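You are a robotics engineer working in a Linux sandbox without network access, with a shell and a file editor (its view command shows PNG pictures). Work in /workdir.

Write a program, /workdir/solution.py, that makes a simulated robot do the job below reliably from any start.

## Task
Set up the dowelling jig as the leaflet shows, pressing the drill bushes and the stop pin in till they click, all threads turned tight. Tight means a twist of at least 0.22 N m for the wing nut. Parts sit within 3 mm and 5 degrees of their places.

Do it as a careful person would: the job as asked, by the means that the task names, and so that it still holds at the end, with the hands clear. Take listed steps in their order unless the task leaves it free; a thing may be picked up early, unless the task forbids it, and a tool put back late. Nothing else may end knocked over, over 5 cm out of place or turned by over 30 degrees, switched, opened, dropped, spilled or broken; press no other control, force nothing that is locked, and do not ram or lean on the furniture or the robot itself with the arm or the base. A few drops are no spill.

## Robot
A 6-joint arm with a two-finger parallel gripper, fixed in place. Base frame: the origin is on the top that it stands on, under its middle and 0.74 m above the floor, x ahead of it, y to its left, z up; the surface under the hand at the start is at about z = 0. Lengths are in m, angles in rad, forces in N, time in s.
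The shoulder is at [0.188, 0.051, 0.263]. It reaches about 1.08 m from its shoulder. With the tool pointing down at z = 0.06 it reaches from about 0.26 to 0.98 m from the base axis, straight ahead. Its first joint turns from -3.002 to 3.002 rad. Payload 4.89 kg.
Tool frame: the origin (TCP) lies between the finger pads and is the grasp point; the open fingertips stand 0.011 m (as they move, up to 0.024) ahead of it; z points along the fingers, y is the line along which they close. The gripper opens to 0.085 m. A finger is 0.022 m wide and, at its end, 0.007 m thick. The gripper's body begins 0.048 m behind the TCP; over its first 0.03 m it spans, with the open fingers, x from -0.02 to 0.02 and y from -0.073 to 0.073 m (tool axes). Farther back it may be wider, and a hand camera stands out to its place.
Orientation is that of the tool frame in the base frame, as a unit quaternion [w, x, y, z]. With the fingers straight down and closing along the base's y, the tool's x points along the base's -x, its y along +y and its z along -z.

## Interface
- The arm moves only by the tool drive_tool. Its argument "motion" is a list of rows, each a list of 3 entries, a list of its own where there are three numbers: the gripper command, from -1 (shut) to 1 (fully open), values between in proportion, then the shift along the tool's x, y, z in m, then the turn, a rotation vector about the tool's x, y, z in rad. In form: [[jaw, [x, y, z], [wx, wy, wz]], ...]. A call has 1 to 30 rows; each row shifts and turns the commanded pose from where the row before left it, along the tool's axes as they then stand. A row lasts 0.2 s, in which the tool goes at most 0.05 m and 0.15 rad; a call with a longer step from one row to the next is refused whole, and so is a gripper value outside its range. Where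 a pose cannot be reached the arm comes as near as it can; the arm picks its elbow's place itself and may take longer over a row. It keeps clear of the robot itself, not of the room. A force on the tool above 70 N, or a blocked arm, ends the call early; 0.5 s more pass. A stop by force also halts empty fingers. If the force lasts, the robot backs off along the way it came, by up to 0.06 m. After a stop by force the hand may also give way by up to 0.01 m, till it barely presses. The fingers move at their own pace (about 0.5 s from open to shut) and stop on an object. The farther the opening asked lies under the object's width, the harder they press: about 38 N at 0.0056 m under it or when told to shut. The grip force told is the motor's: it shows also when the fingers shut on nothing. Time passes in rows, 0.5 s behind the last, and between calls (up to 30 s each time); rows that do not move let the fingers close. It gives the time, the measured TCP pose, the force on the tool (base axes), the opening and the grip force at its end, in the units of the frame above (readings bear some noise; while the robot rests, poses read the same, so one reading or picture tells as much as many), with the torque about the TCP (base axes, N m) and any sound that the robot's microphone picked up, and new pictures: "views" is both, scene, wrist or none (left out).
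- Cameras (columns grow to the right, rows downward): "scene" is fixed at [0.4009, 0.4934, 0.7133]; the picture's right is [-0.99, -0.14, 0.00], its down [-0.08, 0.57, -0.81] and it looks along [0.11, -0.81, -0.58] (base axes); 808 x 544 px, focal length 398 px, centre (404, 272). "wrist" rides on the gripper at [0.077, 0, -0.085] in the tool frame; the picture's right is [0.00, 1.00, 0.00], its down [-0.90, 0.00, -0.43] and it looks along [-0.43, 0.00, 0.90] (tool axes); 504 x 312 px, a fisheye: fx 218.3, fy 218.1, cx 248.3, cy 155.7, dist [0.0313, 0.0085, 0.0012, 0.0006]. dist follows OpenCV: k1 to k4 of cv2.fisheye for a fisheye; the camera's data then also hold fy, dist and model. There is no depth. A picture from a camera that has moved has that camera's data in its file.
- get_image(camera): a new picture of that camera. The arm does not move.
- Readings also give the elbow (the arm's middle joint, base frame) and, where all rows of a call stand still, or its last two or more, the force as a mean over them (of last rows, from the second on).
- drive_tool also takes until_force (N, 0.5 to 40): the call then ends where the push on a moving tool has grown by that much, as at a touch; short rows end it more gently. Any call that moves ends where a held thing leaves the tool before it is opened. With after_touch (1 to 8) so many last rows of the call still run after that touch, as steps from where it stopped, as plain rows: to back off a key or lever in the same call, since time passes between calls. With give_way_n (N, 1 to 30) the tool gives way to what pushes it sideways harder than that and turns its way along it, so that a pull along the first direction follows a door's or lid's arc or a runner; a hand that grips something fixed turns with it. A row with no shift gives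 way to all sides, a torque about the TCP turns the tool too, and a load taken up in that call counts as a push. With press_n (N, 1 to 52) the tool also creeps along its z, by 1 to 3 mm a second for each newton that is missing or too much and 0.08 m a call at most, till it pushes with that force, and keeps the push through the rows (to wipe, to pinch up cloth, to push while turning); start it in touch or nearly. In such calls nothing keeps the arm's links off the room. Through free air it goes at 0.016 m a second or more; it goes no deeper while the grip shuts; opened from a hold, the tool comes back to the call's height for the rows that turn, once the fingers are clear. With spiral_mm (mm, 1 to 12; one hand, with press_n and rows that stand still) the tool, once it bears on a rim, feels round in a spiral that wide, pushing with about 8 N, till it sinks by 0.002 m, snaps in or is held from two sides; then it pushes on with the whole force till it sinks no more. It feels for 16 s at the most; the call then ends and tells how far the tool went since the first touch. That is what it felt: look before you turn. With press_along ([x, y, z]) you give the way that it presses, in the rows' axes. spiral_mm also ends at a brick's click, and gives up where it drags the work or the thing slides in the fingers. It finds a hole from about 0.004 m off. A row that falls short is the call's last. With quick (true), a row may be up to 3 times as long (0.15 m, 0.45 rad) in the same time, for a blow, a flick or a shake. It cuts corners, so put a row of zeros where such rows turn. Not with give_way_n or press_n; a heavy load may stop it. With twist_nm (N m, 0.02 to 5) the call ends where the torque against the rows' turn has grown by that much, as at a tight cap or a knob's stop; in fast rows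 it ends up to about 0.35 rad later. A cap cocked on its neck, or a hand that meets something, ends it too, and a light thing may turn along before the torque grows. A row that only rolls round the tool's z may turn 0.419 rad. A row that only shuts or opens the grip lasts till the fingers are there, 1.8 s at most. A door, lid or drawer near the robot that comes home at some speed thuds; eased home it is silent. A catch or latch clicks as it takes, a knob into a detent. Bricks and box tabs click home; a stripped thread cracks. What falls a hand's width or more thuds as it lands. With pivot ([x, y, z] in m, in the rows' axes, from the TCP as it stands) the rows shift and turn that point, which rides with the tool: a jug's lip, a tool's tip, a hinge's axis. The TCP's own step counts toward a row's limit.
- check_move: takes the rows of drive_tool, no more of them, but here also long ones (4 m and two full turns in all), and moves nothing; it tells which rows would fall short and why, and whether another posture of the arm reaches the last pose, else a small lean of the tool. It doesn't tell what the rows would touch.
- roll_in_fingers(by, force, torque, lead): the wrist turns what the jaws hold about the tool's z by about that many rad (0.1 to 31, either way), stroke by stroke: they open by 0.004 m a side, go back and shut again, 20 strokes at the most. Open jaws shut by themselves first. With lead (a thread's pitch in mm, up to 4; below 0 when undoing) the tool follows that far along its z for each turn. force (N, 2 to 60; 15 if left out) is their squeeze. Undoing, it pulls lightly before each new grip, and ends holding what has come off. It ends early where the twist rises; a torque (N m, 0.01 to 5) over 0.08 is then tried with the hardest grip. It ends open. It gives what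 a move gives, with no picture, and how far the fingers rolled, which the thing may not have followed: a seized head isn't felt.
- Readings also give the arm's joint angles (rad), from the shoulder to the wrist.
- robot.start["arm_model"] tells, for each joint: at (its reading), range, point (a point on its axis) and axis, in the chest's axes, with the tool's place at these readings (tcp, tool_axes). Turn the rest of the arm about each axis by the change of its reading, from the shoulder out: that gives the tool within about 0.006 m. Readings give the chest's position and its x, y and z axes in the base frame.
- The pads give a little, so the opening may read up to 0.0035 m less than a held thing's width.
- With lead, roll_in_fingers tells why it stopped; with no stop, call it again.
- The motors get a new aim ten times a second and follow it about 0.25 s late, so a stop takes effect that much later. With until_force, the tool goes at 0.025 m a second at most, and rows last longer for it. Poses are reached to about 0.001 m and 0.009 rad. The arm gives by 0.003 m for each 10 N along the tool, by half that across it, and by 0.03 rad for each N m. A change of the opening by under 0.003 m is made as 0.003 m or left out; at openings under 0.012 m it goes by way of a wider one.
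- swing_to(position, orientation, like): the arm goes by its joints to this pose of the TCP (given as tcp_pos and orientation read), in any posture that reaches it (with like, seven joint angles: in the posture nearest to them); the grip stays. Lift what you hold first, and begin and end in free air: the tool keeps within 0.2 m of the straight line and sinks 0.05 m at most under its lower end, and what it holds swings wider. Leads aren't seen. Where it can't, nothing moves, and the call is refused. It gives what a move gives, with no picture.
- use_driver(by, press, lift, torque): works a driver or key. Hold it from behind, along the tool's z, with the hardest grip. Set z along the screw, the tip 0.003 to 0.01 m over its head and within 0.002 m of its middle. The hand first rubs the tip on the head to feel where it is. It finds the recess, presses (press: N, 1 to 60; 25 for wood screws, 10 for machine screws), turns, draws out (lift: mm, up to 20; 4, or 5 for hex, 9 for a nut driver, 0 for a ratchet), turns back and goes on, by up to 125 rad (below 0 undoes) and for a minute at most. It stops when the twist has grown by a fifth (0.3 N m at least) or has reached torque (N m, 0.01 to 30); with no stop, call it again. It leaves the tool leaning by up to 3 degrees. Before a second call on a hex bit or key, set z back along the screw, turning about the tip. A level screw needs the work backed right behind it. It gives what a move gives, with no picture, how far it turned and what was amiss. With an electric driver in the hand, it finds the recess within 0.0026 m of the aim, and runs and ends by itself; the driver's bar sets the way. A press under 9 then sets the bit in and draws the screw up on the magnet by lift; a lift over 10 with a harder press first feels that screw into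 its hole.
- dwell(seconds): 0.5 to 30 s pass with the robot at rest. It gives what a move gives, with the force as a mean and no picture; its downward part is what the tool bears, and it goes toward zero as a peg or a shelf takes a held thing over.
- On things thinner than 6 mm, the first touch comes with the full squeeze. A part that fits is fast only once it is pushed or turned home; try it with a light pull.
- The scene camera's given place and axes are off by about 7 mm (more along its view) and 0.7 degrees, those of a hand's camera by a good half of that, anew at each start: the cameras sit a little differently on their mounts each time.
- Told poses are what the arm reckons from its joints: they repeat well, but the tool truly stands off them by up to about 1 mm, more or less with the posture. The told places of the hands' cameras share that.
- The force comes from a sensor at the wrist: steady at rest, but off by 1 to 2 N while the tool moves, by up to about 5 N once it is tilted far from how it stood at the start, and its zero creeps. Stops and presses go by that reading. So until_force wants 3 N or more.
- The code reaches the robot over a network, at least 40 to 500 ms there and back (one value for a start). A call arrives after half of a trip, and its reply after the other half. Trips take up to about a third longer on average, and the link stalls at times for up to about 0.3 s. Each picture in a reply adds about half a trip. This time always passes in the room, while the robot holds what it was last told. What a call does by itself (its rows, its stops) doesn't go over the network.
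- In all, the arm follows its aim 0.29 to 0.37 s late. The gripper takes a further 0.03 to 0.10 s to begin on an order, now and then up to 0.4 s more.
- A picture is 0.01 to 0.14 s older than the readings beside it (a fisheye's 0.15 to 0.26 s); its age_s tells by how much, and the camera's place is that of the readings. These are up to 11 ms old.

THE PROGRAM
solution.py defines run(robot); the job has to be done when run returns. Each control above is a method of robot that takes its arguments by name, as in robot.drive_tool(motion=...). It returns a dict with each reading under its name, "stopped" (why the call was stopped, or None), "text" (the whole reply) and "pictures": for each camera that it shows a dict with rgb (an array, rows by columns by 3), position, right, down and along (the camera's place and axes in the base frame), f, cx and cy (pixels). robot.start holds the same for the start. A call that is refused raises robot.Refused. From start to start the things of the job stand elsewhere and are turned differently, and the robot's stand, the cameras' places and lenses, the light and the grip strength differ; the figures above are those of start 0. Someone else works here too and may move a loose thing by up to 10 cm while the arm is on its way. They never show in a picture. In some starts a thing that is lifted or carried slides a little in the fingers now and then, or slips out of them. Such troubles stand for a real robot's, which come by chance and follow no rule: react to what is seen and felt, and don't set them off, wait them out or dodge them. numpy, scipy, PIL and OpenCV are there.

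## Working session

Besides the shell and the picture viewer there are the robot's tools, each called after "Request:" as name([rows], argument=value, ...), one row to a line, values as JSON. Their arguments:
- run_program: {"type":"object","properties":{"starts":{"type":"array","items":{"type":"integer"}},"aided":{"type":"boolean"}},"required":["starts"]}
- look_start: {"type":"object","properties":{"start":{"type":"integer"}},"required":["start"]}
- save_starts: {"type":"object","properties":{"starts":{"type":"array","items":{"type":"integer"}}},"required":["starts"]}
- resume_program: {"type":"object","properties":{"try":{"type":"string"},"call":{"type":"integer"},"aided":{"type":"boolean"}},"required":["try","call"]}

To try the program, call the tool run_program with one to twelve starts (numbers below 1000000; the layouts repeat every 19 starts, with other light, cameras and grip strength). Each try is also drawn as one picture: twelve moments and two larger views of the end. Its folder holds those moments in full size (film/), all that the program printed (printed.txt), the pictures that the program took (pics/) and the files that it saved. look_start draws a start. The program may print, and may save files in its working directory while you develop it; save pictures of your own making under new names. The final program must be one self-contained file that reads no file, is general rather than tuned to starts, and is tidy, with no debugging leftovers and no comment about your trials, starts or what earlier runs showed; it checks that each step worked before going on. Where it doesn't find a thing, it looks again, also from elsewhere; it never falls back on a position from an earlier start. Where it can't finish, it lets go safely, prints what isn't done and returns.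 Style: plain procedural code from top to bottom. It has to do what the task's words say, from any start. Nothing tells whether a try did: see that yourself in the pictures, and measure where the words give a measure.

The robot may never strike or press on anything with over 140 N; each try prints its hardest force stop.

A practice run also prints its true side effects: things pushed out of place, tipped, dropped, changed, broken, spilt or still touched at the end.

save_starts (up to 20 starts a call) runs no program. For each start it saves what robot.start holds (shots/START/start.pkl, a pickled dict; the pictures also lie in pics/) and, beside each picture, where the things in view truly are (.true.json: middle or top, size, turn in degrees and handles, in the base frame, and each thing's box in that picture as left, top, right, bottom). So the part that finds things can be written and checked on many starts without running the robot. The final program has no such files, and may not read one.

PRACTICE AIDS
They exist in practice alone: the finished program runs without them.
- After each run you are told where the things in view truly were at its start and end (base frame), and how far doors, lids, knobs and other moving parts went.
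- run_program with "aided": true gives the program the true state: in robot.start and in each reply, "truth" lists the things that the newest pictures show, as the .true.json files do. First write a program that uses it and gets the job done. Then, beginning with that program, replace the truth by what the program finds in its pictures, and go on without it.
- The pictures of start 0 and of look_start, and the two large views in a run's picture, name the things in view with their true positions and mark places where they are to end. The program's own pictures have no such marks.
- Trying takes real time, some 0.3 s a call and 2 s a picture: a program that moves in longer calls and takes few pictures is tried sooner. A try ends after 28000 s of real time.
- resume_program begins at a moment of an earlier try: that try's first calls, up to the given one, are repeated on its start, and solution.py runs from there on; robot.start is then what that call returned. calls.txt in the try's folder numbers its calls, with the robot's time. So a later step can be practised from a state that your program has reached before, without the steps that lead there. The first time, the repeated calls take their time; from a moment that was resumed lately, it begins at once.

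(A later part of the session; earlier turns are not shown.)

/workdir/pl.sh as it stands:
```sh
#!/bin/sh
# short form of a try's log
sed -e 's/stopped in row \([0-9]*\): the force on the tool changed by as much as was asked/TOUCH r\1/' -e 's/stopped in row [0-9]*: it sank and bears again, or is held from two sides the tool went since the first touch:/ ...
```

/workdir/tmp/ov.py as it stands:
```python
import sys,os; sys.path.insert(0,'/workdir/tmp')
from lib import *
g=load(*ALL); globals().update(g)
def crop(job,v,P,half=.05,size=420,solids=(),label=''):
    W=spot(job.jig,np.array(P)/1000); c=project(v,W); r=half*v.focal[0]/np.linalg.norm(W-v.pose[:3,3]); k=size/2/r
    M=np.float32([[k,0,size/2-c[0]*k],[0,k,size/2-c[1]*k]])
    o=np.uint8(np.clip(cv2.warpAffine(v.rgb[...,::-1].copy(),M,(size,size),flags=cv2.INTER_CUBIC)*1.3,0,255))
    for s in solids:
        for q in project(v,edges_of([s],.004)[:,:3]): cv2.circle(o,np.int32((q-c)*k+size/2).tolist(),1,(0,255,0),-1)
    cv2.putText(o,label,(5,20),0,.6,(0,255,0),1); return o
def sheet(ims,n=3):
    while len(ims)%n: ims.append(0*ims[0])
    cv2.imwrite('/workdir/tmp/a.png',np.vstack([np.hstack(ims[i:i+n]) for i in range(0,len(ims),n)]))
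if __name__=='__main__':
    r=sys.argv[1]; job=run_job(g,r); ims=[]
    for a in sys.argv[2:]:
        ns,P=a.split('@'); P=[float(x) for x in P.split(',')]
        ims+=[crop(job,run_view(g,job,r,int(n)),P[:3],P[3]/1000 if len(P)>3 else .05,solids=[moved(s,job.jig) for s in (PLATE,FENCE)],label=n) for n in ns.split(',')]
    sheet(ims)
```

```bash
cd /workdir && cat src/f_parts.py src/g_plan.py src/h_track.py
```

```text
# ---------------------------------------------------------------- finding the loose parts

def in_sight(view, centre, radius, solids):
    """Those solids that may stand before or behind a ball in this view."""
    eye = view.pose[:3, 3]
    ray = eye + np.arange(0, np.linalg.norm(centre - eye) + 0.1, 0.01)[:, None] * unit(centre - eye)
    return [solid for solid in solids + view.hand if gap_to(solid, ray).min() < radius + 0.01]


def probes(kind, pose, view, scene):
    """Pairs of points, in the part's frame, to both sides of each edge that the view shows, and their due contrast."""
    eye, edges = view.pose[:3, 3], kind.edges
    sight = unit(spot(inverse(pose), eye) - edges[:, :3])
    facing = np.einsum("nij,nj->ni", edges[:, 6:12].reshape(-1, 2, 3), sight) > 0
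    sharp = (edges[:, 6:9] * edges[:, 9:12]).sum(1) < 0.5
    shown = (facing[:, 0] != facing[:, 1]) | (facing.all(1) & sharp)
    edges, sight, facing = edges[shown], sight[shown], facing[shown]
    across = np.cross(edges[:, 3:6], sight)
    length = np.minimum(np.linalg.norm(across, axis=1), 0.004)
    across = unit(across) * np.sign((across * (edges[:, 6:9] + edges[:, 9:12])).sum(1))[:, None]
    reach = 1.3 * np.linalg.norm(eye - spot(pose, kind.middle)) / view.focal[0]
    pairs = edges[:, :3] + reach * np.array([-across, across])
    solids = [moved(solid, pose) for solid in kind.looks] + scene
    points = apply(pose, pairs.reshape(-1, 3))
    number, share, normal = (value.reshape((2, -1) + value.shape[1:]) for value in first_hit(eye, points, solids))
    tones = tone([solid.colour for solid in solids] + [BENCH])[number]
    tones[..., 0] -= 0.5 * (1 - np.maximum(normal[..., 2], 0))
    due = tones[0] - tones[1]
    covered = (share < 0.98) & (number != edges[:, 12])
    keep = (number[0] == edges[:, 12]) & ~covered[1] & (sample(view.lit, project(view, points))
                                                       .reshape(2, -1).min(0) > 0.99)
    weight = length * np.minimum(np.linalg.norm(due, axis=1) / 0.4, 1) * keep
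    return pairs[:, weight > 0], due[weight > 0], weight[weight > 0]


def match(kind, poses, views, sets):
    """How well the pictures show the due contrasts at each pose, from -1 to 1; hidden edges count as unseen."""
    total, weights = np.zeros(len(poses)), 0.8 * kind.radius * len(views)
    for view, (pairs, due, weight) in zip(views, sets):
        if len(weight):
            tones = sample(view.tone, project(view, apply(poses, pairs.reshape(-1, 3))))
            seen = tones[:, :len(weight)] - tones[:, len(weight):]
            size = np.linalg.norm(due, axis=1)
            total += ((seen * due).sum(-1) / np.sqrt((seen ** 2).sum(-1) + (0.6 * size) ** 2)) @ (weight / size)
            weights += weight.sum()
    return total / weights


def nudged(pose, centre, moves):
    """The pose after moves (shift and turn about the centre, six numbers each)."""
    return frame(centre + moves[..., :3], turn(moves[..., 3:])) @ shifted(pose, -centre)


def refine(kind, pose, views, solids, freedom):
    """Match and pose after a search along the rows of `freedom`, each a shift and turn of the size expected."""
    scenes = [in_sight(view, spot(pose, kind.middle), kind.radius, solids) for view in views]
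    draws = np.random.default_rng(0).normal(size=(8, 40 * len(freedom), len(freedom)))
    for draw, scale in zip(draws, (1, 0.8, 0.6, 0.45, 0.3, 0.2, 0.14, 0.1)):
        sets = [probes(kind, pose, view, scene) for view, scene in zip(views, scenes)]
        moves = np.vstack([np.zeros(6), scale * draw @ freedom])
        scores = match(kind, nudged(pose, spot(pose, kind.middle), moves), views, sets)
        pose = nudged(pose, spot(pose, kind.middle), moves[np.argsort(-scores)[:4]].mean(0))
    return match(kind, pose[None], views, sets)[0], pose


def on_flat(kind, size):
    """The freedom of a part that rests on a flat top."""
    return np.diag([size, size, 0, 0, 0, size / kind.radius])[[0, 1, 5]]


def in_air(kind, size):
    return np.diag([size] * 3 + [size / kind.radius] * 2 + [size / kind.radius])


def search(kind, place, views, solids, span):
    """Best match and pose of a part that rests, in any of its ways, near a place on a flat top."""
    scenes = [in_sight(view, place, kind.radius + span, solids) for view in views]
    step = 0.007 * min(np.linalg.norm(view.pose[:3, 3] - place) for view in views) + 0.0003
    shifts = grid(np.eye(4), span, span, step).reshape(-1, 3)
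    shifts = frame(shifts[np.linalg.norm(shifts, axis=1) <= span + step])
    found = [(0, None)]
    in_hole = [frame(-Z * kind.shank)] if kind.shank and place[2] > 0.01 else []
    for rank, resting in enumerate(in_hole + kind.rests):
        round_about = abs(resting[2, 2]) > 0.99 and kind not in (NUT, BAR)
        count = 1 if round_about else 96 if kind is BAR else 20
        best = []
        for yaw in np.arange(count) * 2 * np.pi / count:
            pose = frame(place, about(Z, yaw)) @ resting
            sets = [probes(kind, pose, view, scene) for view, scene in zip(views, scenes)]
            scores = match(kind, shifts @ pose, views, sets)
            best.append((scores.max(), shifts[scores.argmax()] @ pose))
        score, pose = refine(kind, max(best, key=first)[1], views, solids, on_flat(kind, step))
        body = apply(pose, kind.hull)
        if min(gap_to(solid, body[body[:, 2] > place[2] + 0.003]).min() for solid in solids) > -0.004:
            found.append((score - 0.015 * rank, pose))
    return max(found, key=first)


def ground(points, solids):
    """The points lowered onto the low solid or the bench beneath them."""
    heights = np.zeros(points.shape[:-1])
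    for solid in solids:
        top = solid.corners[:, 2].max()
        if top < 0.07 and np.ptp(solid.corners[:, :2], axis=0).max() > 0.1:
            under = gap_to(solid, points * (1, 1, 0) + Z * (top - 0.003)) < 0
            heights[under] = np.maximum(heights[under], top)
    return points * (1, 1, 0) + heights[..., None] * Z


def roundness(image, sigma):
    """How strongly an image bulges at each point in its flattest direction: edges and lines give nothing."""
    image = blur(np.float32(image), sigma)
    xx, yy, xy = (cv2.Sobel(image, -1, dx, dy, scale=sigma ** 2 / 4) for dx, dy in ((2, 0), (0, 2), (1, 1)))
    return -(xx + yy) / 2 - np.hypot((xx - yy) / 2, xy)


def hints(job, kind, views, solids):
    """Places, the likeliest first, where the views agree on one of the kind's signs."""
    step = 0.0025
    places = ground(grid(job.jig @ frame((0, -0.04, 0)), 0.66, 0.38, step), solids)
    found = []
    for colour, radius, height in kind.signs:
        due = unit(tone(colour) - tone(BENCH))
        total, weights = np.zeros(places.shape[:2]), np.full(places.shape[:2], 0.15)
        for view in views:
            eye, pixels = view.pose[:3, 3], project(view, places + Z * height)
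            distance = np.linalg.norm(places - eye, axis=-1)
            weight = (sample(view.lit, pixels) > 0.99) * (distance < 0.55) * (0.3 / distance) ** 2
            weight[weight > 0] *= ~hidden(eye, places[weight > 0] + Z * height, solids)
            levels = np.uint8(np.clip(40 * (view.tone - tone(BENCH)) + 128, 0, 255))
            seen = (np.float32(levels) - cv2.medianBlur(levels, 45)) / 40
            along = seen @ due
            shows = np.maximum(along - 0.5 * np.linalg.norm(seen - along[..., None] * due, axis=-1), 0)
            blobs = roundness(sample(shows, pixels) * (weight > 0), 0.7 * radius / step)
            total += weight * np.sqrt(np.maximum(blobs, 0))
            weights += weight
        strength = np.float32(total / weights)
        peaks = (strength == cv2.dilate(strength, np.ones((15, 15)))) & (strength > 0.03)
        found += list(enumerate(places[peaks][np.argsort(-strength[peaks])]))
    return [place for _, place in sorted(found, key=first)
            if min(gap_to(solid, place + Z * 0.008) for solid in solids) > 0.003]


def best_views(views, place, solids, count):
    """The nearest views that show the place."""
    place = place + Z * 0.02
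    views = [view for view in views if sample(view.lit, project(view, place[None]))[0] > 0.99
             and not hidden(view.pose[:3, 3], place, solids)[0]]
    return sorted(views, key=lambda view: np.linalg.norm(view.pose[:3, 3] - place))[:count]


# ---------------------------------------------------------------- choosing grasps

LIFT = 0.06
GRASP_LEVELS = [(0.006, 0.004), (0.004, 0.0025), (0.0025, 0.001)]


def obstacles(job, without=None):
    """The fixed things and all parts whose places are known, but for the one in the hand."""
    parts = [part for part in job.parts if part.pose is not None and part is not job.held and part is not without]
    return job.fixed + [moved(solid, part.pose) for part in parts for solid in part.kind.solids]


def floor_of(job, part):
    """Height of the flat top on which the part lies."""
    return ground(spot(part.pose, part.kind.middle), obstacles(job, part))[2]


def lowest_tip(tools, opening):
    """Height of the fingertips' lowest corner."""
    return (tools[..., 2, 3] + tools[..., 2, 2] * tip_reach(opening) - np.abs(tools[..., 2, 0]) * PAD_HALF
            - np.abs(tools[..., 2, 1]) * (opening / 2 + 0.007))


def pose_costs(job, tools, width, solids, level, floor=0.0):
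    """Cost of working at each tool pose with the fingers a little wider than `width`; endless without room."""
    slack, margin = level
    tilt, above = np.arccos(np.clip(-tools[..., 2, 2], -1, 1)), lowest_tip(tools, width) - floor
    solids = [shrunk(solid, margin) if solid.corners[:, 2].max() < floor + 0.002 else solid for solid in solids]
    able = (tilt < 1.1) & (above > 0.0002)
    able[able] = joint_room(job, joints_for(shifted(tools[able], Z * LIFT))) > 0
    room = np.concatenate([clearance(job, chunk, width + 2 * slack, solids)
                           for chunk in np.array_split(tools[able], 8)])
    ease = np.minimum(joint_room(job, joints_for(tools[able])), 0.4) + 100 * np.minimum(above[able], 0.003)
    costs = np.full(tilt.shape, np.inf)
    costs[able] = np.where(room < margin, np.inf, 1.3 * tilt[able] ** 2 - 60 * np.minimum(room, 0.006) - ease)
    return costs


def short_of_seat(kind, grips, width):
    """How far above its seat a part held so is let go, for the fingertips to stay clear of the jig."""
    return np.maximum(kind.shank + 0.0045 - lowest_tip(grips, width), kind.proud)


def seat_costs(kind, grips, width):
    short = short_of_seat(kind, grips, width)
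    return np.where(short < (0.6 * kind.shank or 0.0075), 50 * short, np.inf)


def goal_costs(job, part, goals, grips, width, level):
    """Tool poses and their costs, goals by grips, for bringing the part to its seat or onto the bench."""
    tools, costs = goals.poses[:, None] @ grips, goals.costs[:, None]
    if goals is part.seats:
        tools = shifted(tools, short_of_seat(part.kind, grips, width)[:, None] * Z)
        costs = costs + seat_costs(part.kind, grips, width)
    return tools, costs + pose_costs(job, tools, width, obstacles(job, part), level)


def bench_places(job, part):
    """Poses in which the part could be let go on free bench before the jig, where the arm moves easily."""
    kind, solids = part.kind, obstacles(job, part)
    spots = grid(job.jig @ frame((0, -0.17, 0)), 0.3, 0.06, 0.03).reshape(-1, 3)
    room = np.min([gap_to(solid, spots + Z * 0.008) for solid in solids], 0)
    merit = 6 * np.minimum(room, 0.09) - np.abs(np.linalg.norm(spots - SHOULDER * (1, 1, 0), axis=1) - 0.55)
    stands = (frame(spots[np.argsort(-merit)[[0, 5]]])[:, None] @ ANY_YAW[::2]).reshape(-1, 4, 4)
    ways = [(pose @ spin, cost) for pose, cost in kind.releases for spin in ANY_YAW[::24 if kind is BAR else 12]]
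    poses = np.concatenate([stands @ pose for pose, _ in ways])
    costs = np.repeat([float(cost) for _, cost in ways], len(stands))
    free = np.min([gap_to(solid, apply(poses, kind.hull)).min(1) for solid in solids], 0) > 0.012
    return SimpleNamespace(poses=poses[free], costs=costs[free])


def shortlist(hold, costs):
    """The numbers of the hold's cheapest grips at each lean."""
    order = np.argsort(costs)[:np.isfinite(costs).sum()]
    return np.array([index for lean in np.unique(hold.leans) for index in order[hold.leans[order] == lean][:6]], int)


def plan_grasp(job, part):
    """The best grasp that lets the part go straight to its seat, or else to a better place on the bench."""
    kind, bench, picks = part.kind, bench_places(job, part), {}
    solids = obstacles(job, part) + [shrunk(moved(solid, part.pose), 0.001) for solid in kind.solids]
    for level, goals in ((0, part.seats), (1, part.seats), (0, bench), (1, bench), (2, bench)):
        plans = []
        for number, hold in enumerate(kind.holds):
            if not (hold.square or goals is bench) or not len(goals.poses):
                continue
            tools = part.pose @ kind.alike[:, None] @ hold.tools
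            if (number, level) not in picks:
                picks[number, level] = hold.costs + pose_costs(job, tools, hold.width, solids, GRASP_LEVELS[level],
                                                               floor_of(job, part))
            costs = picks[number, level].copy()
            for failed in part.failed:
                apart = np.abs(tools - failed)
                costs[(apart[..., :3, :3].max((-1, -2)) < 0.3) & (apart[..., :3, 3].max(-1) < 0.015)] = np.inf
            best = costs.min(0)
            grips = shortlist(hold, best if goals is bench else best + seat_costs(kind, hold.tools, hold.width))
            if len(grips):
                totals = best[grips] + goal_costs(job, part, goals, hold.tools[grips], hold.width,
                                                  GRASP_LEVELS[level])[1].min(0)
                grip = grips[totals.argmin()]
                plans.append((totals.min(), SimpleNamespace(
                    spin=kind.alike[costs[:, grip].argmin()], grip=hold.tools[grip], hold=hold,
                    opening=hold.width + 2 * GRASP_LEVELS[level][0], direct=goals is part.seats)))
        if plans and np.isfinite(min(plans, key=first)[0]):
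            return min(plans, key=first)[1]
    return None


# ---------------------------------------------------------------- keeping track of the parts

FAINT, SURE = 0.24, 0.36
SURVEYS = [(0.34, [(-0.39, -0.2), (-0.39, 0.1), (-0.13, 0.11), (-0.13, -0.2), (0.13, -0.2), (0.13, 0.11),
                   (0.39, 0.1), (0.39, -0.2)]),
           (0.26, [(x, y) for x in (0.52, 0.26, 0, -0.26, -0.52) for y in (-0.27, -0.06, 0.12)])]


def middle_of(part):
    return spot(part.pose, part.kind.middle)


def survey(job, distance, places):
    """Pictures from above of places on the bench."""
    views = [look(job, place + Z * 0.015, distance) for place in ground(np.array(places), job.fixed)]
    return [view for view in views if view]


def bench_survey(job, number):
    distance, places = SURVEYS[number]
    return survey(job, distance, [spot(job.jig, (x, y, 0)) for x, y in places])


def candidates(job, part, views):
    """Poses, the likeliest first, where these views may show the part."""
    kind, solids, found = part.kind, obstacles(job, part), []
    for place in hints(job, kind, views, solids)[:3 if kind is BAR else 7 * len(kind.signs) + 2]:
        near = best_views(views, place, solids, 3)
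        if near:
            found.append(search(kind, place, near, solids, 0.008 if kind is BAR else 0.018))
            if found[-1][0] > 0.5:
                break
    return [pose for score, pose in sorted(found, key=first, reverse=True) if score > FAINT]


def close_look(job, part, place, views):
    """One more picture of a place, slanted so that the hand's shadow falls aside."""
    toward = unit((job.tool[:3, 3] - place) * (1, 1, 0) + 0.001 * X)
    view = look(job, place, 0.25 if part.kind is BAR else 0.18, Z + 0.45 * toward, unlike=views)
    return views + [view] if view else views


def inspect(job, part, pose):
    """Look closely where the part is thought to be and measure its pose. False if it is not there."""
    kind, solids, views = part.kind, obstacles(job, part), []
    middle = spot(pose, kind.middle)
    place = ground(middle, solids)
    for count in (1, 2, 3):
        views = close_look(job, part, np.maximum(middle, place + Z * 0.012), views)
        if not views:
            return False
        score, found = search(kind, place, views, solids, 0.006 if kind is BAR else 0.012)
        if count > 1 and score < SURE:
            score, found = max((score, found), at_any_angle(kind, pose if found is None else found, views, solids),
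                               key=first)
        if count > 1 and score > SURE:
            part.pose, part.views = found, views
            return True
        if score < 0.1 * count:
            break
    return False


def at_any_angle(kind, pose, views, solids):
    """Match and pose of a part that may lean on something. Its x axis is made level where its shape allows."""
    for size in (0.005, 0.002):
        score, pose = refine(kind, pose, views, solids, in_air(kind, size))
    if len(kind.alike) > 2:
        pose = pose @ frame(axes=about(Z, np.arctan2(-pose[2, 0], pose[2, 1])))
    return score - 0.04, pose


def locate(job, part):
    """Find the part and measure its pose: where it was, else near there, else anywhere on the bench."""
    if part.pose is not None and inspect(job, part, part.pose):
        return True
    last, part.pose = part.pose, None
    near = [] if last is None else [spot(last, part.kind.middle) + job.jig[:3, :3] @ (x, y, 0)
                                    for x, y in ((-0.07, -0.04), (0.07, -0.04), (0, 0.07))]
    for attempt in range(3):
        views = bench_survey(job, attempt - 1) if attempt else survey(job, 0.27, near) if near else []
        if any(inspect(job, part, pose) for pose in candidates(job, part, views)[:3]):
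            return True
    return False


def check_neighbours(job, part):
    """Find again any loose part near this one that the last pictures no longer show in its place."""
    for other in job.parts:
        if other is not part and not other.fitted and other.pose is not None:
            solids = obstacles(job, other)
            views = best_views(part.views, middle_of(other), solids, 3)
            if views and np.linalg.norm(middle_of(other) - middle_of(part)) < 0.15 + other.kind.radius:
                if refine(other.kind, other.pose, views, solids, on_flat(other.kind, 0.001))[0] < FAINT:
                    locate(job, other)


def map_parts(job):
    """Give every part a first pose, so that the hand can keep clear of them all."""
    views = list(job.views) + bench_survey(job, 0)
    order = [BAR] + BUSH_KINDS + [NUT, PIN, RISER]
    for part in sorted(job.parts, key=lambda part: [kind is part.kind for kind in order].index(True)):
        part.pose = next(iter(candidates(job, part, views)), None)
    for part in job.parts:
        if part.pose is None:
            locate(job, part)


def on_seat(part):
    """Whether the part's known pose is on its stud or in its hole."""
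    off = inverse(part.seat) @ part.pose @ part.kind.alike
    near = (np.hypot(off[:, 0, 3], off[:, 1, 3]) < 0.004) & (off[:, 2, 3] < 0.012) & (off[:, 2, 2] > 0.98)
    return bool((near & (off[:, 0, 0] > 0.99)).any() if part.kind is BAR else near.any())


def measure_on_seat(job, part):
    """Whether the part shows on its stud or in its hole; its pose then has the height and turn that it shows."""
    kind, solids, views = part.kind, obstacles(job, part), [snap(job)]
    freedom = np.diag([0.0004, 0.0004, 0.002, 0, 0, 0.15 if kind is NUT else 0.002])[[0, 1, 2, 5]]
    upright = part.seat @ frame(axes=about(Z, yaw_of(inverse(part.seat) @ part.pose) if kind is NUT else 0))
    for _ in range(3):
        score, pose = max((refine(kind, shifted(upright, Z * rise), views, solids, freedom)
                           for rise in (0, 0.006, 0.012)), key=first)
        if score > SURE or len(views) > 1 and score > FAINT:
            part.pose = pose
            return True
        views = close_look(job, part, spot(part.seat, Z * (kind.height + 0.008)), views)
    return False
```

```bash
cd /workdir && cat src/i_job.py; cat tmp/lib.py; cat tmp/t_plan.py; cat mkres.py
```

```text
# ---------------------------------------------------------------- handling one part

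def rise(job, height=LIFT):
    """Go straight up, as far as the arm can."""
    job.aim = job.tool if np.linalg.norm(job.aim[:3, 3] - job.tool[:3, 3]) > 0.002 else job.aim
    return slide(job, shifted(job.aim, Z * height), 0.02)


def lower(job, tool, force):
    """Go gently down to a pose or to a touch. Gives how far above the pose the hand stands."""
    slide(job, tool, 0.002 if job.aim[2, 3] - tool[2, 3] < 0.058 else 0.003, until_force=force)
    return job.tool[2, 3] - tool[2, 3]


def let_go(job, slack=0.004):
    """Open the fingers a little, go straight up, then open them wide."""
    if job.held:
        job.held.pose, job.held = job.tool @ job.held.in_hand, None
    if job.opening == 0:
        set_fingers(job, job.reply["width"] + 2 * slack)
    rise(job)
    set_fingers(job, FULL_OPENING)


def pick(job, part, plan):
    """Take the part up. False if it has moved, is out of reach or did not come along."""
    kind, grip, part.pose = part.kind, plan.grip, part.pose @ plan.spin
    part.failed.append(part.pose @ grip)
    if not travel(job, shifted(part.pose @ grip, Z * LIFT)):
        return False
    solids, view = obstacles(job, part), snap(job)
    if best_views([view], middle_of(part) - Z * 0.02, solids, 1):
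        score, pose = refine(kind, part.pose, [view], solids, on_flat(kind, 0.001))
        if score < 0.15 or np.linalg.norm(spot(pose, kind.middle) - middle_of(part)) > 0.003:
            part.failed.pop()
            return False
    part.pose = refine(kind, part.pose, part.views + [view], solids, on_flat(kind, 0.0007))[1]
    tool = part.pose @ grip
    set_fingers(job, plan.opening)
    if not (within_reach(job, line(job.aim, tool)) and slide(job, shifted(tool, Z * 0.032))):
        let_go(job)
        return False
    above = lowest_tip(tool, plan.hold.width) - floor_of(job, part)
    advance = lowest_tip(tool, plan.opening) - lowest_tip(tool, plan.hold.width)
    deeper = above + advance + 0.003 if above < 0.002 else 0
    lower(job, shifted(tool, -Z * deeper), 5)
    short = job.tool[2, 3] - tool[2, 3]
    if job.reply["stopped"]:
        rise(job, advance + 0.0005)
    width = set_fingers(job, 0) if short < 0.002 else 0
    if not plan.hold.width - (0.0045 if plan.hold.square else 0.014) < width < plan.hold.width + 0.003:
        let_go(job)
        return False
    part.in_hand, job.held = inverse(grip), part
    part.in_hand[[0, 2], 3] = (inverse(job.tool) @ part.pose)[[0, 2], 3]
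    part.failed.pop()
    rise(job)
    return job.held is part


def carry(job, part, plan, goals, height):
    """Hold the part that high over the best of the goals that the arm gets to, and give that goal."""
    for level in GRASP_LEVELS:
        tools, costs = goal_costs(job, part, goals, plan.grip[None], plan.hold.width, level)
        costs = costs[:, 0] + 0.05 * np.abs(joints_for(tools[:, 0]) - joints_for(job.aim)).sum(1)
        for index in np.argsort(costs)[:min(np.isfinite(costs).sum(), 6)]:
            over = shifted(goals.poses[index] @ inverse(part.in_hand), Z * height)
            if travel(job, over) and within_reach(job, line(over, tools[index, 0])):
                return goals.poses[index]
            if not job.held:
                return None
    return None


def set_down(job, part, plan):
    """Lay the held part on free bench."""
    goal = carry(job, part, plan, bench_places(job, part), LIFT)
    if goal is not None:
        tool = goal @ inverse(part.in_hand)
        slide(job, shifted(tool, Z * 0.02))
        lower(job, shifted(tool, -Z * 0.002), 4)
    elif job.held:
        lower(job, shifted(job.aim, -Z * job.aim[2, 3]), 4)
    let_go(job)


def insert(job, part, plan):
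    """Put the held part on its stud or into its hole. True if it went in far enough to be let go."""
    kind, grip = part.kind, inverse(part.in_hand)
    mouth = kind.shank or STUD_TOP - part.seat[2, 3]
    short = short_of_seat(kind, grip, job.reply["width"])
    captive = max(short + 0.003, 0.009)
    goal = carry(job, part, plan, part.seats, mouth + 0.016)
    if goal is None:
        return False
    for twist, spiral in ((0, 4), (0.007, 6), (-0.007, 6))[:3 if kind is BAR else 2]:
        tool = goal @ frame(axes=about(Z, twist)) @ grip
        if slide(job, shifted(tool, Z * (mouth + 0.008)), 0.01):
            lower(job, shifted(tool, Z * (short - 0.002)), 5)
            if job.held and job.tool[2, 3] - tool[2, 3] > captive:
                rest(job, 6, press_n=8, spiral_mm=spiral, press_along=(-job.tool[2, :3]).tolist())
        if not job.held or job.tool[2, 3] - tool[2, 3] <= captive:
            return job.held is part
        rise(job, tool[2, 3] + mouth + 0.016 - job.tool[2, 3])
    return False


def place(job, part):
    """Bring a loose part to its stud or hole, by way of the bench if it cannot be held rightly at once."""
    for _ in range(10):
        if not locate(job, part):
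            return False
        if on_seat(part):
            return True
        check_neighbours(job, part)
        plan = plan_grasp(job, part)
        if plan is None:
            part.failed = []
        elif pick(job, part, plan):
            if plan.direct and insert(job, part, plan):
                let_go(job)
                if part.kind.proud or measure_on_seat(job, part):
                    return True
            elif job.held:
                set_down(job, part, plan)
        if job.opening != FULL_OPENING:
            let_go(job)
    return False


# ---------------------------------------------------------------- making a part fast

def go_over(job, point, yaws, opening, sweep=0.0):
    """Hover with the fingers straight down over a point for their tips, at the best of the yaws.

    The wrist must be free to turn on by `sweep`. Gives the tool's pose with the tips at the point.
    """
    tools = frame(point + Z * tip_reach(opening), about(Z, yaws) @ DOWN)
    turns = tools[:, None] @ frame(axes=about(Z, np.linspace(0, sweep, 9)))
    solids = [solid for solid in obstacles(job) if gap_to(solid, point) > 0.012]
    rooms = clearance(job, turns.reshape(-1, 4, 4), opening, solids).reshape(len(tools), -1).min(1)
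    rolls = joints_for(tools)[:, 5]
    costs = np.where((rooms > 0.001) & (rolls + sweep < job.limits[5, 1] - 0.07),
                     np.abs(rolls + sweep / 2) - 200 * np.minimum(rooms, 0.015), np.inf)
    for index in np.argsort(costs)[:min(np.isfinite(costs).sum(), 4)]:
        if travel(job, shifted(tools[index], Z * 0.04)):
            return tools[index]
    return None


def press_home(job, part):
    """Feel with the shut fingers that a bush or the pin stands in its hole, and press on it until it clicks."""
    tool = go_over(job, spot(part.seat, Z * part.kind.height), yaw_of(ANY_YAW), 0)
    if tool is None:
        return False
    set_fingers(job, 0)
    proud = lower(job, shifted(tool, -Z * 0.003), 4) - 0.003
    stands = bool(job.reply["stopped"]) and proud < 0.0105
    for force in (15, 28, 40, 52, 52):
        if stands and "heard: snap" not in job.heard:
            rest(job, 4, press_n=force)
    rise(job)
    set_fingers(job, FULL_OPENING)
    if stands:
        part.pose = part.seat
    return stands and "heard: snap" in job.heard


def screwed(tool, angle, steps, lead=0.0):
    """Poses that turn the tool clockwise about its axis, following a thread with that lead."""
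    angles = np.linspace(0, angle, steps + 1)[1:]
    return tool @ frame(angles[:, None] * Z * lead / (2 * np.pi), about(Z, angles))


def over_stud(part, height):
    return part.seat[:3, 3] + Z * height


def run_down(job, part):
    """Turn the wing nut by its wing tips, half a turn at a time, until it bears on the bar."""
    opening = 0.052
    tool = go_over(job, over_stud(part, 0.009), yaw_of(part.pose) + np.array([0.5, 1.5]) * np.pi, opening, 2.7)
    if tool is None:
        return False
    set_fingers(job, opening)
    if lower(job, tool, 6) > 0.003:
        return False
    stroke = min(np.pi, job.limits[5, 1] - 0.05 - joints_for(tool)[5])
    for _ in range(20):
        if abs(set_fingers(job, 0) - 0.042) > 0.004:
            return False
        whole = drive(job, screwed(job.aim, stroke, 14, THREAD_LEAD), twist_nm=0.12)
        part.pose = frame(part.seat[:3, 3], about(Z, yaw_of(job.tool) + np.pi / 2))
        set_fingers(job, opening)
        if not whole:
            return True
        tool = frame(tool[:3, 3], job.aim[:3, :3])
        drive(job, screwed(tool, -np.pi, 8))
        stroke = np.pi
    return False


def bears_on_bar(job, part):
    """Feel for the tops of the wings, from the grip on their tips, to tell whether the nut is right down."""
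    opening = 0.032
    tool = frame(over_stud(part, NUT.height + tip_reach(opening)), job.aim[:3, :3])
    slide(job, shifted(tool, Z * 0.012), 0.01)
    set_fingers(job, opening)
    return abs(lower(job, shifted(tool, -Z * 0.004), 4) - 0.004) < 0.002


def tighten(job, part):
    """Turn the nut tight with the half-open fingers as a fork on its wings."""
    opening, lag = 0.024, 0.73
    tool = go_over(job, over_stud(part, 0.004), yaw_of(part.pose) + np.array([0, np.pi]), opening, 2.2)
    if tool is None:
        return False
    set_fingers(job, opening)
    if lower(job, tool, 6) > 0.003:
        return False
    rest(job, 3)
    idle, twists = job.reply["ft_torque"][2], [0]
    drive(job, screwed(job.aim, lag - 0.15, 5), twist_nm=0.2)
    for _ in range(5):
        drive(job, screwed(job.aim, 0.6, 30), twist_nm=0.33)
        if "torque" in (job.reply["stopped"] or ""):
            break
    while len(twists) < 70 and np.sum(np.array(twists) > TIGHT) < 2:
        drive(job, list(screwed(job.aim, 0.025 if max(twists) > 0.15 else 0.04, 1)) * 3)
        twists.append(job.reply["ft_torque"][2] - idle)
    part.pose = frame(part.seat[:3, 3], about(Z, yaw_of(job.tool) + lag))
    drive(job, screwed(job.tool, -0.15, 1))
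    return np.sum(np.array(twists) > TIGHT) >= 2


def screw_on(job, part):
    """Run a wing nut down its stud and turn it tight."""
    for _ in range(3):
        done = run_down(job, part) and bears_on_bar(job, part)
        let_go(job)
        if done:
            done = tighten(job, part)
            let_go(job)
        if done or not measure_on_seat(job, part):
            return done
    return False


# ---------------------------------------------------------------- the job

THREAD_LEAD, TIGHT = 0.00125, 0.36


def new_job(robot):
    job = SimpleNamespace(robot=robot, parts=[], held=None, jig=None, fixed=[], views=[], heard=[],
                          opening=FULL_OPENING, camera_error=np.eye(4))
    note(job, robot.start)
    job.aim = job.tool
    job.limits = np.delete(np.array(robot.start["arm_model"]["range"]), 2, 0)
    job.camera_told = inverse(job.tool) @ view_of(robot.start["pictures"]["wrist"]).told
    return job


def parts_in_order(jig):
    """The leaflet's steps: each part with its seat."""
    steps = [(RISER, (x, STUD_Y, PLATE_TOP)) for x in (-STUD_X, STUD_X)] + [(BAR, (0, STUD_Y, RISER_TOP))]
    steps += [(NUT, (x, STUD_Y, BAR_TOP)) for x in (-STUD_X, STUD_X)]
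    steps += [(kind, (x, STUD_Y, BAR_TOP - kind.shank)) for kind, (_, _, x, _) in zip(BUSH_KINDS, BUSHES)]
    steps += [(PIN, PIN_HOLE + (PLATE_TOP - PIN.shank,))]
    parts = []
    for kind, at in steps:
        poses = jig @ frame(at) @ ANY_YAW[::24 if kind is BAR else 1]
        parts.append(SimpleNamespace(kind=kind, seat=poses[0], pose=None, fitted=False, failed=[], views=[],
                                     seats=SimpleNamespace(poses=poses, costs=np.zeros(len(poses)))))
    return parts


def fit(job, part):
    """Put the part in its place and make it fast."""
    job.heard = []
    fasten = screw_on if part.kind is NUT else press_home if part.kind.shank else None
    for _ in range(3):
        if not place(job, part):
            return False
        if fasten is None or fasten(job, part):
            return True
    return False


def run(robot):
    job = new_job(robot)
    if not find_jig(job):
        print("Nothing is done: the jig was not found.")
        return
    job.parts = parts_in_order(job.jig)
    map_parts(job)
    assemble(job)


def assemble(job):
    for part in job.parts:
        part.fitted = part.fitted or fit(job, part)
        if not part.fitted:
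            break
    rise(job)
    missing = [part.kind.name for part in job.parts if not part.fitted]
    print("Not done: " + ", ".join(missing) + "." if missing else "The jig is set up.")
import sys,pickle,glob,json,time
def load(*names):
    src=''.join(open('/workdir/src/'+n).read() for n in names)
    g={}
    exec(compile(src,'sol','exec'),g)
    return g
def runs():
    out={}
    for f in sorted(glob.glob('/workdir/runs/01[012]_start*/data.pkl')):
        out[int(f.split('start')[1].split('/')[0])]=f
    return dict(sorted(out.items()))
def truth_pose(g,t):
    np=g['np']; n=t['name']
    kind=g['RISER'] if 'riser' in n else g['BAR'] if 'bar' in n else g['NUT'] if 'nut' in n else g['PIN'] if 'pin' in n else [k for k in g['BUSH_KINDS'] if k.name.split()[0] in n][0] if 'bush' in n else None
    if kind is None: return None,None
    a=np.radians(t['yaw']); Z=g['Z']
    if t['tilt']<45: R=g['about'](Z,a)
    elif kind is g['NUT']: R=g['about'](Z,a)@g['LYING']
    else: R=g['about'](Z,a-np.pi/2)@g['LYING']
    return kind,g['frame'](np.array(t['centre'])-R@kind.middle,R)
def dataset(g,s):
    np=g['np']; d=pickle.load(open(runs()[s],'rb'))
    job=g['SimpleNamespace'](camera_error=d['err'],camera_told=d['told'],jig=d['jig'],leaflet=d['leaflet'],limits=d['limits'],held=None,parts=[])
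    job.block=job.jig@g['frame']((.26,-.0285,0))
    box=g['box']; moved=g['moved']
    job.fixed=[moved(x,job.jig) for x in [g['PLATE'],g['FENCE']]+g['STUDS']+[box(-1.5, 1.5, 0.41, 1, 0, 1.5), box(-1.5, 1.5, 0.28, 1, 0.42, 0.72)]]+[moved(g['BLOCK'],job.block),moved(g['LEAFLET'],job.leaflet)]
    views=[]
    for p,w in d['pics']:
        v=g['view_of'](p); v.tool=v.told@g['inverse'](d['told']); v.opening=w; v.rgb=np.asarray(p['rgb']); views.append(g['corrected'](job,v))
    truth={k:truth_pose(g,t) for k,t in d['truth'].items()}
    truth={k:v for k,v in truth.items() if v[0] is not None}
    return d,job,views,truth
ALL=['a_model.py','b_arm.py','b_parts.py','c_camera.py','d_jig.py','e_move.py','f_parts.py','g_plan.py','h_track.py','i_job.py']
def pics_of(r):
    "call number -> picture file stem"
    calls=[int(l.split()[0]) for l in open(f'/workdir/runs/{r}/calls.txt') if 'get_image' in l]
    files=[f[:-5] for f in sorted(glob.glob(f'/workdir/runs/{r}/pics/*.json'),key=lambda f:int(f.split('/')[-1].split('_')[0])) if '/000_' not in f and 'true' not in f]
    assert len(calls)==len(files),(len(calls),len(files))
    return dict(zip(calls,files))
def run_job(g,r,call=None):
    d=pickle.load(open(f'/workdir/runs/{r}/job.pkl','rb'))
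    job=g['SimpleNamespace'](jig=d['jig'],camera_error=d['err'],camera_told=d['told'],limits=d['limits'],fixed=d['fixed'],held=None)
    job.parts=g['parts_in_order'](job.jig)
    if call:
        for p,st in zip(job.parts,d['states'][max(k for k in d['states'] if k<=call)]): p.__dict__.update(st)
    return job
def run_view(g,job,r,call,opening=.085):
    P=pics_of(r); f=P[max(c for c in P if c<=call)]
    p=json.load(open(f+'.json')); p['rgb']=g['cv2'].imread(f+'.png')[...,::-1]
    v=g['view_of'](p); v.rgb=p['rgb']; v.tool=v.told@g['inverse'](job.camera_told); v.opening=opening
    return g['corrected'](job,v)
import os; os.environ['OMP_NUM_THREADS']='1'; os.environ['OPENBLAS_NUM_THREADS']='1'
import sys; sys.path.insert(0,'tmp')
from lib import *
g=load(*ALL); globals().update(g)
np.set_printoptions(precision=2,suppress=True,linewidth=200); cv2.setNumThreads(1)
mode=sys.argv[1]
def desc(job,part):
    p=plan_grasp(job,part)
    if p is None: return part.kind.name[:3]+' NONE'
    T=part.pose@p.spin@p.grip; hi=[i for i,h in enumerate(part.kind.holds) if h is p.hold][0]
    x=''
    if not p.direct:
        b=bench_places(job,part); tl,c=goal_costs(job,part,b,p.grip[None],p.hold.width,GRASP_LEVELS[0]); i=c[:,0].argmin()
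        x=' STAGE(%d->%d)'%(round(np.degrees(np.arccos(-tl[i,0,2,2].clip(-1,1)))),round(np.degrees(np.arccos(b.poses[i,2,2].clip(-1,1)))))
    return '%s%s%s %d/%d s%d a%.1f%s'%(part.kind.name[:3],x,' h%d'%hi if hi else '',round(np.degrees(np.arccos(-T[2,2].clip(-1,1)))),round(np.degrees(np.arccos(-p.grip[2,2].clip(-1,1)))),1000*short_of_seat(part.kind,p.grip,p.hold.width),1000*lowest_tip(T,p.hold.width),'' if p.opening-p.hold.width>.011 else ' TIGHT%d'%round(500*(p.opening-p.hold.width)))
for s in [int(x) for x in sys.argv[2:]] or runs():
    d,job,views,truth=dataset(g,s); t=time.time(); job.fixed+=[PLINTH]
    job.parts=parts_in_order(job.jig); left=list(truth.values())
    for part in job.parts:
        i=[i for i,(k,p) in enumerate(left) if k is part.kind][0]; part.pose=left.pop(i)[1]
    out=[]
    for part in job.parts:
        if mode=='all': out.append(desc(job,part))
        elif part.kind.name.split()[-1].startswith(mode) or part.kind.name.startswith(mode):
            c=spot(part.pose,part.kind.middle)*(1,1,0); yw=yaw_of(part.pose)
            for r in part.kind.rests:
                part.pose=frame(c,about(Z,yw))@r; out.append(desc(job,part))
            out.append('\n  ')
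        part.pose=part.seat
    print(s,'|'.join(out),round(time.time()-t),flush=True)
import sys,pickle,base64,subprocess
R={}; extra=''
for a in sys.argv[1:]:
    if a.endswith('.py'): extra=open(a).read(); continue
    run,call=a.split('@'); call=int(call)
    d=pickle.load(open(f'/workdir/runs/{run}/job.pkl','rb')); st=d.pop('states',{})
    ks=[k for k in st if k<=call]; d['state']=st[max(ks)] if ks else None; d['call']=call
    t=[float(l.split()[1]) for l in open(f'/workdir/runs/{run}/calls.txt') if l.split()[0]==str(call)][0]
    R[t]=d; print(run,t,'states at',sorted(st))
open('/workdir/tmp/res.py','w').write("import base64 as _b\nRESUME = _pk.loads(_b.b64decode(%r))\n"%base64.b64encode(pickle.dumps(R))+extra)
subprocess.run(['./build.sh','dev','tmp/res.py'])
```

```bash
cd /workdir && cp -r src tmp/src_021 && cat tmp/t_r.py && ./pl.sh 021_start32 200 | tail -42
```

```text
import sys; sys.path.insert(0,'tmp')
from ov import *
np.set_printoptions(precision=2,suppress=True,linewidth=200)
def rests(r,calls,k,P,show=None):
    job=run_job(g,r,calls[-1]); part=job.parts[k]; kind=part.kind; solids=obstacles(job,part)
    views=[run_view(g,job,r,c) for c in calls]; place=ground(spot(job.jig,np.array(P)/1000),solids); out=[]
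    for i,rest_ in enumerate(kind.rests):
        kk=SimpleNamespace(**{**vars(kind),'rests':[rest_]}); s,p=search(kk,place,views,solids,.012); out.append(s)
        if show is not None and i in (0,3): show+=[crop(job,v,P,.03,300,[moved(x,p) for x in kind.solids],str(i)) for v in views]
    print(r,calls,np.array(out))
    s,p=search(kind,place,views,solids,.012); s2,p2=at_any_angle(kind,p,views,solids); print('  free',round(s2+.04,2),round(np.degrees(np.arccos(p2[2,2]))))
ims=[]
rests('021_start33',[514,519],5,(10,-134,10),ims)
rests('021_start33',[514,519,525],5,(10,-134,10))
sheet(ims,4)
 719  1073s  fit blue bush True J[48. 24. 60.] tilt 0 | err [-1.   0.8 -0. ] tt 0 
 719  1073s  > fit stop pin
 729  1087s   inspect stop pin True J[ 343.4 -107.8    9. ] tilt 90 | err [-0.5  0.2  0. ] tt 90 sc 0.44
 729  1087s   plan_grasp stop pin direct True hold 0 tilt 30/60 open 12  
 738  1098s    . {uf: 5} z 25.8 F [-1.0, -0.4, 1.9] Tz 0.04 w 29.5 q 0.46 TOUCH r19
 741  1106s   pick stop pin True J[ 343.5 -107.8   68.6] tilt 90 | err [-0.4 -0.9 -0.4] tt 90 sc 0.43
 748  1113s    carried True J[-60.2 -32.6  53.2] tilt 0 | err [-0.4 -0.3  0.2] tt 5
 750  1114s    . {uf: 5} z 53.0 F [2.1, -5.0, 0.3] Tz 0.09 w 18.1 q 0.24 TOUCH r8
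 751  1116s    . {pn: 8 sp: 4} z 45.3 F [-0.2, -2.9, 2.5] Tz 0.02 w 17.6 q 0.23 SANK [0.0015, -0.0013, -0.0057]
 751  1128s   insert stop pin True J[-58.  -33.5  28.3] tilt 3 | err [0.5 0.5 0.3] tt 7 
 759  1139s    . {uf: 4} z 71.7 F [-0.6, -1.2, 1.2] Tz 0.02 w 0.0 q -0.11 TOUCH r19
 760  1144s    . {pn: 15} z 71.4 F [-3.7, 1.5, 16.8] Tz 0.02 w 0.0 q -0.11 
 761  1145s    . {pn: 28} z 71.2 F [-6.1, 3.0, 27.4] Tz 0.0 w 0.0 q -0.11 
 762  1146s    . {pn: 40} z 71.0 F [-7.3, 6.3, 40.4] Tz 0.05 w 0.0 q -0.11 
 763  1148s    . {pn: 52} z 70.7 F [-9.6, 8.4, 50.6] Tz 0.06 w 0.0 q -0.11 
 764  1149s    . {pn: 52} z 70.7 F [-11.0, 10.0, 51.8] Tz 0.07 w 0.0 q -0.12 
 766  1154s   press_home stop pin False J[-60. -33.  23.] tilt 0 | err [-1.5  1.3 -5. ] tt 6 
 781  1171s   inspect stop pin False J[-60. -33.  23.] tilt 0 | err [-1.5  1.3 -5. ] tt 6 sc 0.32
 796  1184s   candidates stop pin 3  
 806  1204s   inspect stop pin False no pose sc 0.17
 811  1210s   inspect stop pin False no pose sc 0.03
 826  1225s   inspect stop pin False no pose sc 0.33
 867  1268s   candidates stop pin 0  
 944  1360s   candidates stop pin 2  
 944  1360s    travel failed [598.46 233.12  87.61] [ 0.31  0.58  2.07  2.96  1.9  -1.27]
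 944  1360s    travel failed [576.89 241.42  67.33] [ 0.42  0.66  2.07  3.01  2.11 -1.73]
 944  1360s    travel failed [571.41 227.69  76.18] [ 0.32  0.61  2.2   3.24  1.91 -1.81]
 949  1381s   inspect stop pin False no pose sc 0.07
 961  1395s   inspect stop pin True J[-62.  -32.1  26.1] tilt 24 | err [-2.3  3.3 -1.9] tt 6 sc 0.41
 961  1395s   plan_grasp stop pin direct True hold 0 tilt 13/15 open 12  
 972  1411s   pick stop pin True J[-61.6 -33.   85.9] tilt 24 | err [-2.6  2.4 -2.1] tt 11 sc 0.42
 977  1414s    carried True J[-59.7 -32.9  52.7] tilt 0 | err [-2.2  0.1 -3.3] tt 17
 979  1415s    . {uf: 5} z 59.8 F [0.0, -1.1, 1.6] Tz 0.03 w 17.6 q -0.71 TOUCH r9
 980  1417s    . {pn: 8 sp: 4} z 53.2 F [-0.6, -0.9, 2.1] Tz 0.01 w 17.6 q -0.68 SANK [-0.0038, 0.0002, -0.0065]
 980  1428s   insert stop pin True J[-62.5 -35.7  27.5] tilt 0 | err [-1.2  0.2 -3.5] tt 8 
 988  1438s    . {uf: 4} z 74.0 F [-0.5, -0.4, 1.0] Tz -0.01 w 0.0 q -0.11 TOUCH r18
 989  1442s    . {pn: 15} z 72.1 F [0.4, 0.1, 12.7] Tz 0.0 w 0.0 q -0.11 
 990  1444s    . {pn: 28} z 66.4 F [2.8, 0.2, 18.9] Tz 0.0 w 0.0 q -0.11  heard: snap
 992  1448s   press_home stop pin True J[-60. -33.  23.] tilt 0 | err [ 0.5  0.3 -0. ] tt 3 
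 992  1448s  fit stop pin True J[-60. -33.  23.] tilt 0 | err [ 0.5  0.3 -0. ] tt 3 
The jig is set up.
real 2014 s
```

```bash
cd /workdir && ./pl.sh 021_start33 200 | grep -n -A32 "> fit red" | head -60; nproc; ls runs | tail -30
```

```text
93: 509   893s  > fit red bush
94- 519   905s   inspect red bush True J[   9.9 -134.    10.3] tilt 73 | err [-1.4  2.3 -1.7] tt 90 sc 0.46
95- 519   905s   plan_grasp red bush direct True hold 0 tilt 43/30 open 12  
96- 531   927s   pick red bush True J[   9.8 -133.4   69.8] tilt 73 | err [-0.4  1.7 -2.2] tt 90 sc 0.49
97- 538   936s    carried True J[-47.7  24.8  95.6] tilt 0 | err [ 2.1 -0.5  1.6] tt 17
98- 540   938s    . {uf: 5} z 104.0 F [0.9, 0.2, 2.5] Tz -0.02 w 24.0 q 2.45 TOUCH r7
99- 541   940s    . {pn: 8 sp: 4} z 101.7 F [-1.3, 1.0, 6.9] Tz -0.04 w 23.2 q 2.48  the tool went since the first touch: [0.0061, 0.004, -0.0025]
100- 544   960s    . {uf: 5} z 101.8 F [0.6, 0.1, 2.4] Tz -0.02 w 23.2 q 2.44 TOUCH r6
101- 545   962s    . {pn: 8 sp: 6} z 96.1 F [0.4, -0.2, 1.4] Tz 0.01 w 23.2 q 2.44 SANK [-0.0023, 0.0034, -0.0059]
102- 545   976s   insert red bush True J[-45.9  20.5  72.9] tilt 0 | err [ 6.3 -0.2 -4.1] tt 53 
103- 553   990s    . {uf: 4} z 112.1 F [-0.2, 0.0, 0.7] Tz 0.01 w 0.0 q -0.10 TOUCH r17
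104- 555   998s   press_home red bush False J[-45.9  20.5  72.9] tilt 0 | err [ 3.3  4.8 -0.1] tt 76 
105- 570  1017s   inspect red bush False J[-45.9  20.5  72.9] tilt 0 | err [ 3.3  4.8 -0.1] tt 76 sc 0.4
106- 585  1032s   candidates red bush 1  
107- 600  1053s   inspect red bush True J[-42.   26.3  71.1] tilt 79 | err [-0.6 -1.  -1.9] tt 76 sc 0.4
108- 600  1053s   plan_grasp red bush direct True hold 0 tilt 49/30 open 12  
109- 609  1064s    . {uf: 5} z 85.9 F [-0.8, 2.3, -4.5] Tz -0.03 w 36.5 q -0.33 TOUCH r19
110- 612  1072s   pick red bush True J[-41.4  26.2 131.3] tilt 80 | err [-0.3  0.1 -2.7] tt 76 sc 0.41
111- 617  1079s    carried True J[-48.4  23.9  96.1] tilt 0 | err [-2.3 -0.7 -0.9] tt 3
112- 619  1081s    . {uf: 5} z 101.8 F [-1.7, -0.6, -1.5] Tz 0.01 w 23.5 q 2.48 TOUCH r8
113- 620  1083s    . {pn: 8 sp: 4} z 90.4 F [-0.7, -1.2, -0.9] Tz 0.04 w 23.5 q 2.48 SANK [-0.001, -0.0003, -0.0114]
114- 620  1086s   insert red bush True J[-46.1  24.4  67.3] tilt 0 | err [-2.6 -0.1 -0.7] tt 3 
115- 628  1100s    . {uf: 4} z 101.2 F [0.0, 0.3, 0.8] Tz 0.01 w 0.0 q -0.09 TOUCH r22
116- 629  1105s    . {pn: 15} z 100.1 F [-4.8, 2.5, 14.5] Tz 0.01 w 0.0 q -0.09  heard: snap
117- 631  1110s   press_home red bush True J[-48.  24.  60.] tilt 0 | err [0.3 0.3 0. ] tt 0 
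118- 631  1110s  fit red bush True J[-48.  24.  60.] tilt 0 | err [0.3 0.3 0. ] tt 0 
119- 631  1110s  > fit yellow bush
120- 642  1131s   inspect yellow bush True J[194.1 209.   13. ] tilt 90 | err [ 0.1  0.5 -0. ] tt 90 sc 0.51
121- 642  1131s   plan_grasp yellow bush direct True hold 0 tilt 30/60 open 12  
122- 654  1154s   pick yellow bush True J[194.  209.1  72.7] tilt 90 | err [ 0.1  0.4 -0.3] tt 90 sc 0.52
123- 661  1164s    carried True J[ 0.4 24.  95.7] tilt 0 | err [-0.1  0.3 -0.3] tt 1
124- 663  1168s   insert yellow bush True J[ 0.2 24.2 70. ] tilt 0 | err [0.2 0.1 0. ] tt 1 
125- 671  1180s    . {uf: 4} z 101.2 F [0.6, -0.5, 1.4] Tz 0.01 w 0.0 q 0.12 TOUCH r22
2
012_start11
012_start12
012_start13
012_start14
012_start15
012_start16
012_start18
013_start0
013_start4
014_start0
014_start4
015_start4
016_start4
017_start0
018_start1
018_start17
018_start2
018_start8
021_start20
021_start22
021_start24
021_start25
021_start26
021_start27
021_start28
021_start29
021_start30
021_start31
021_start32
021_start33
```

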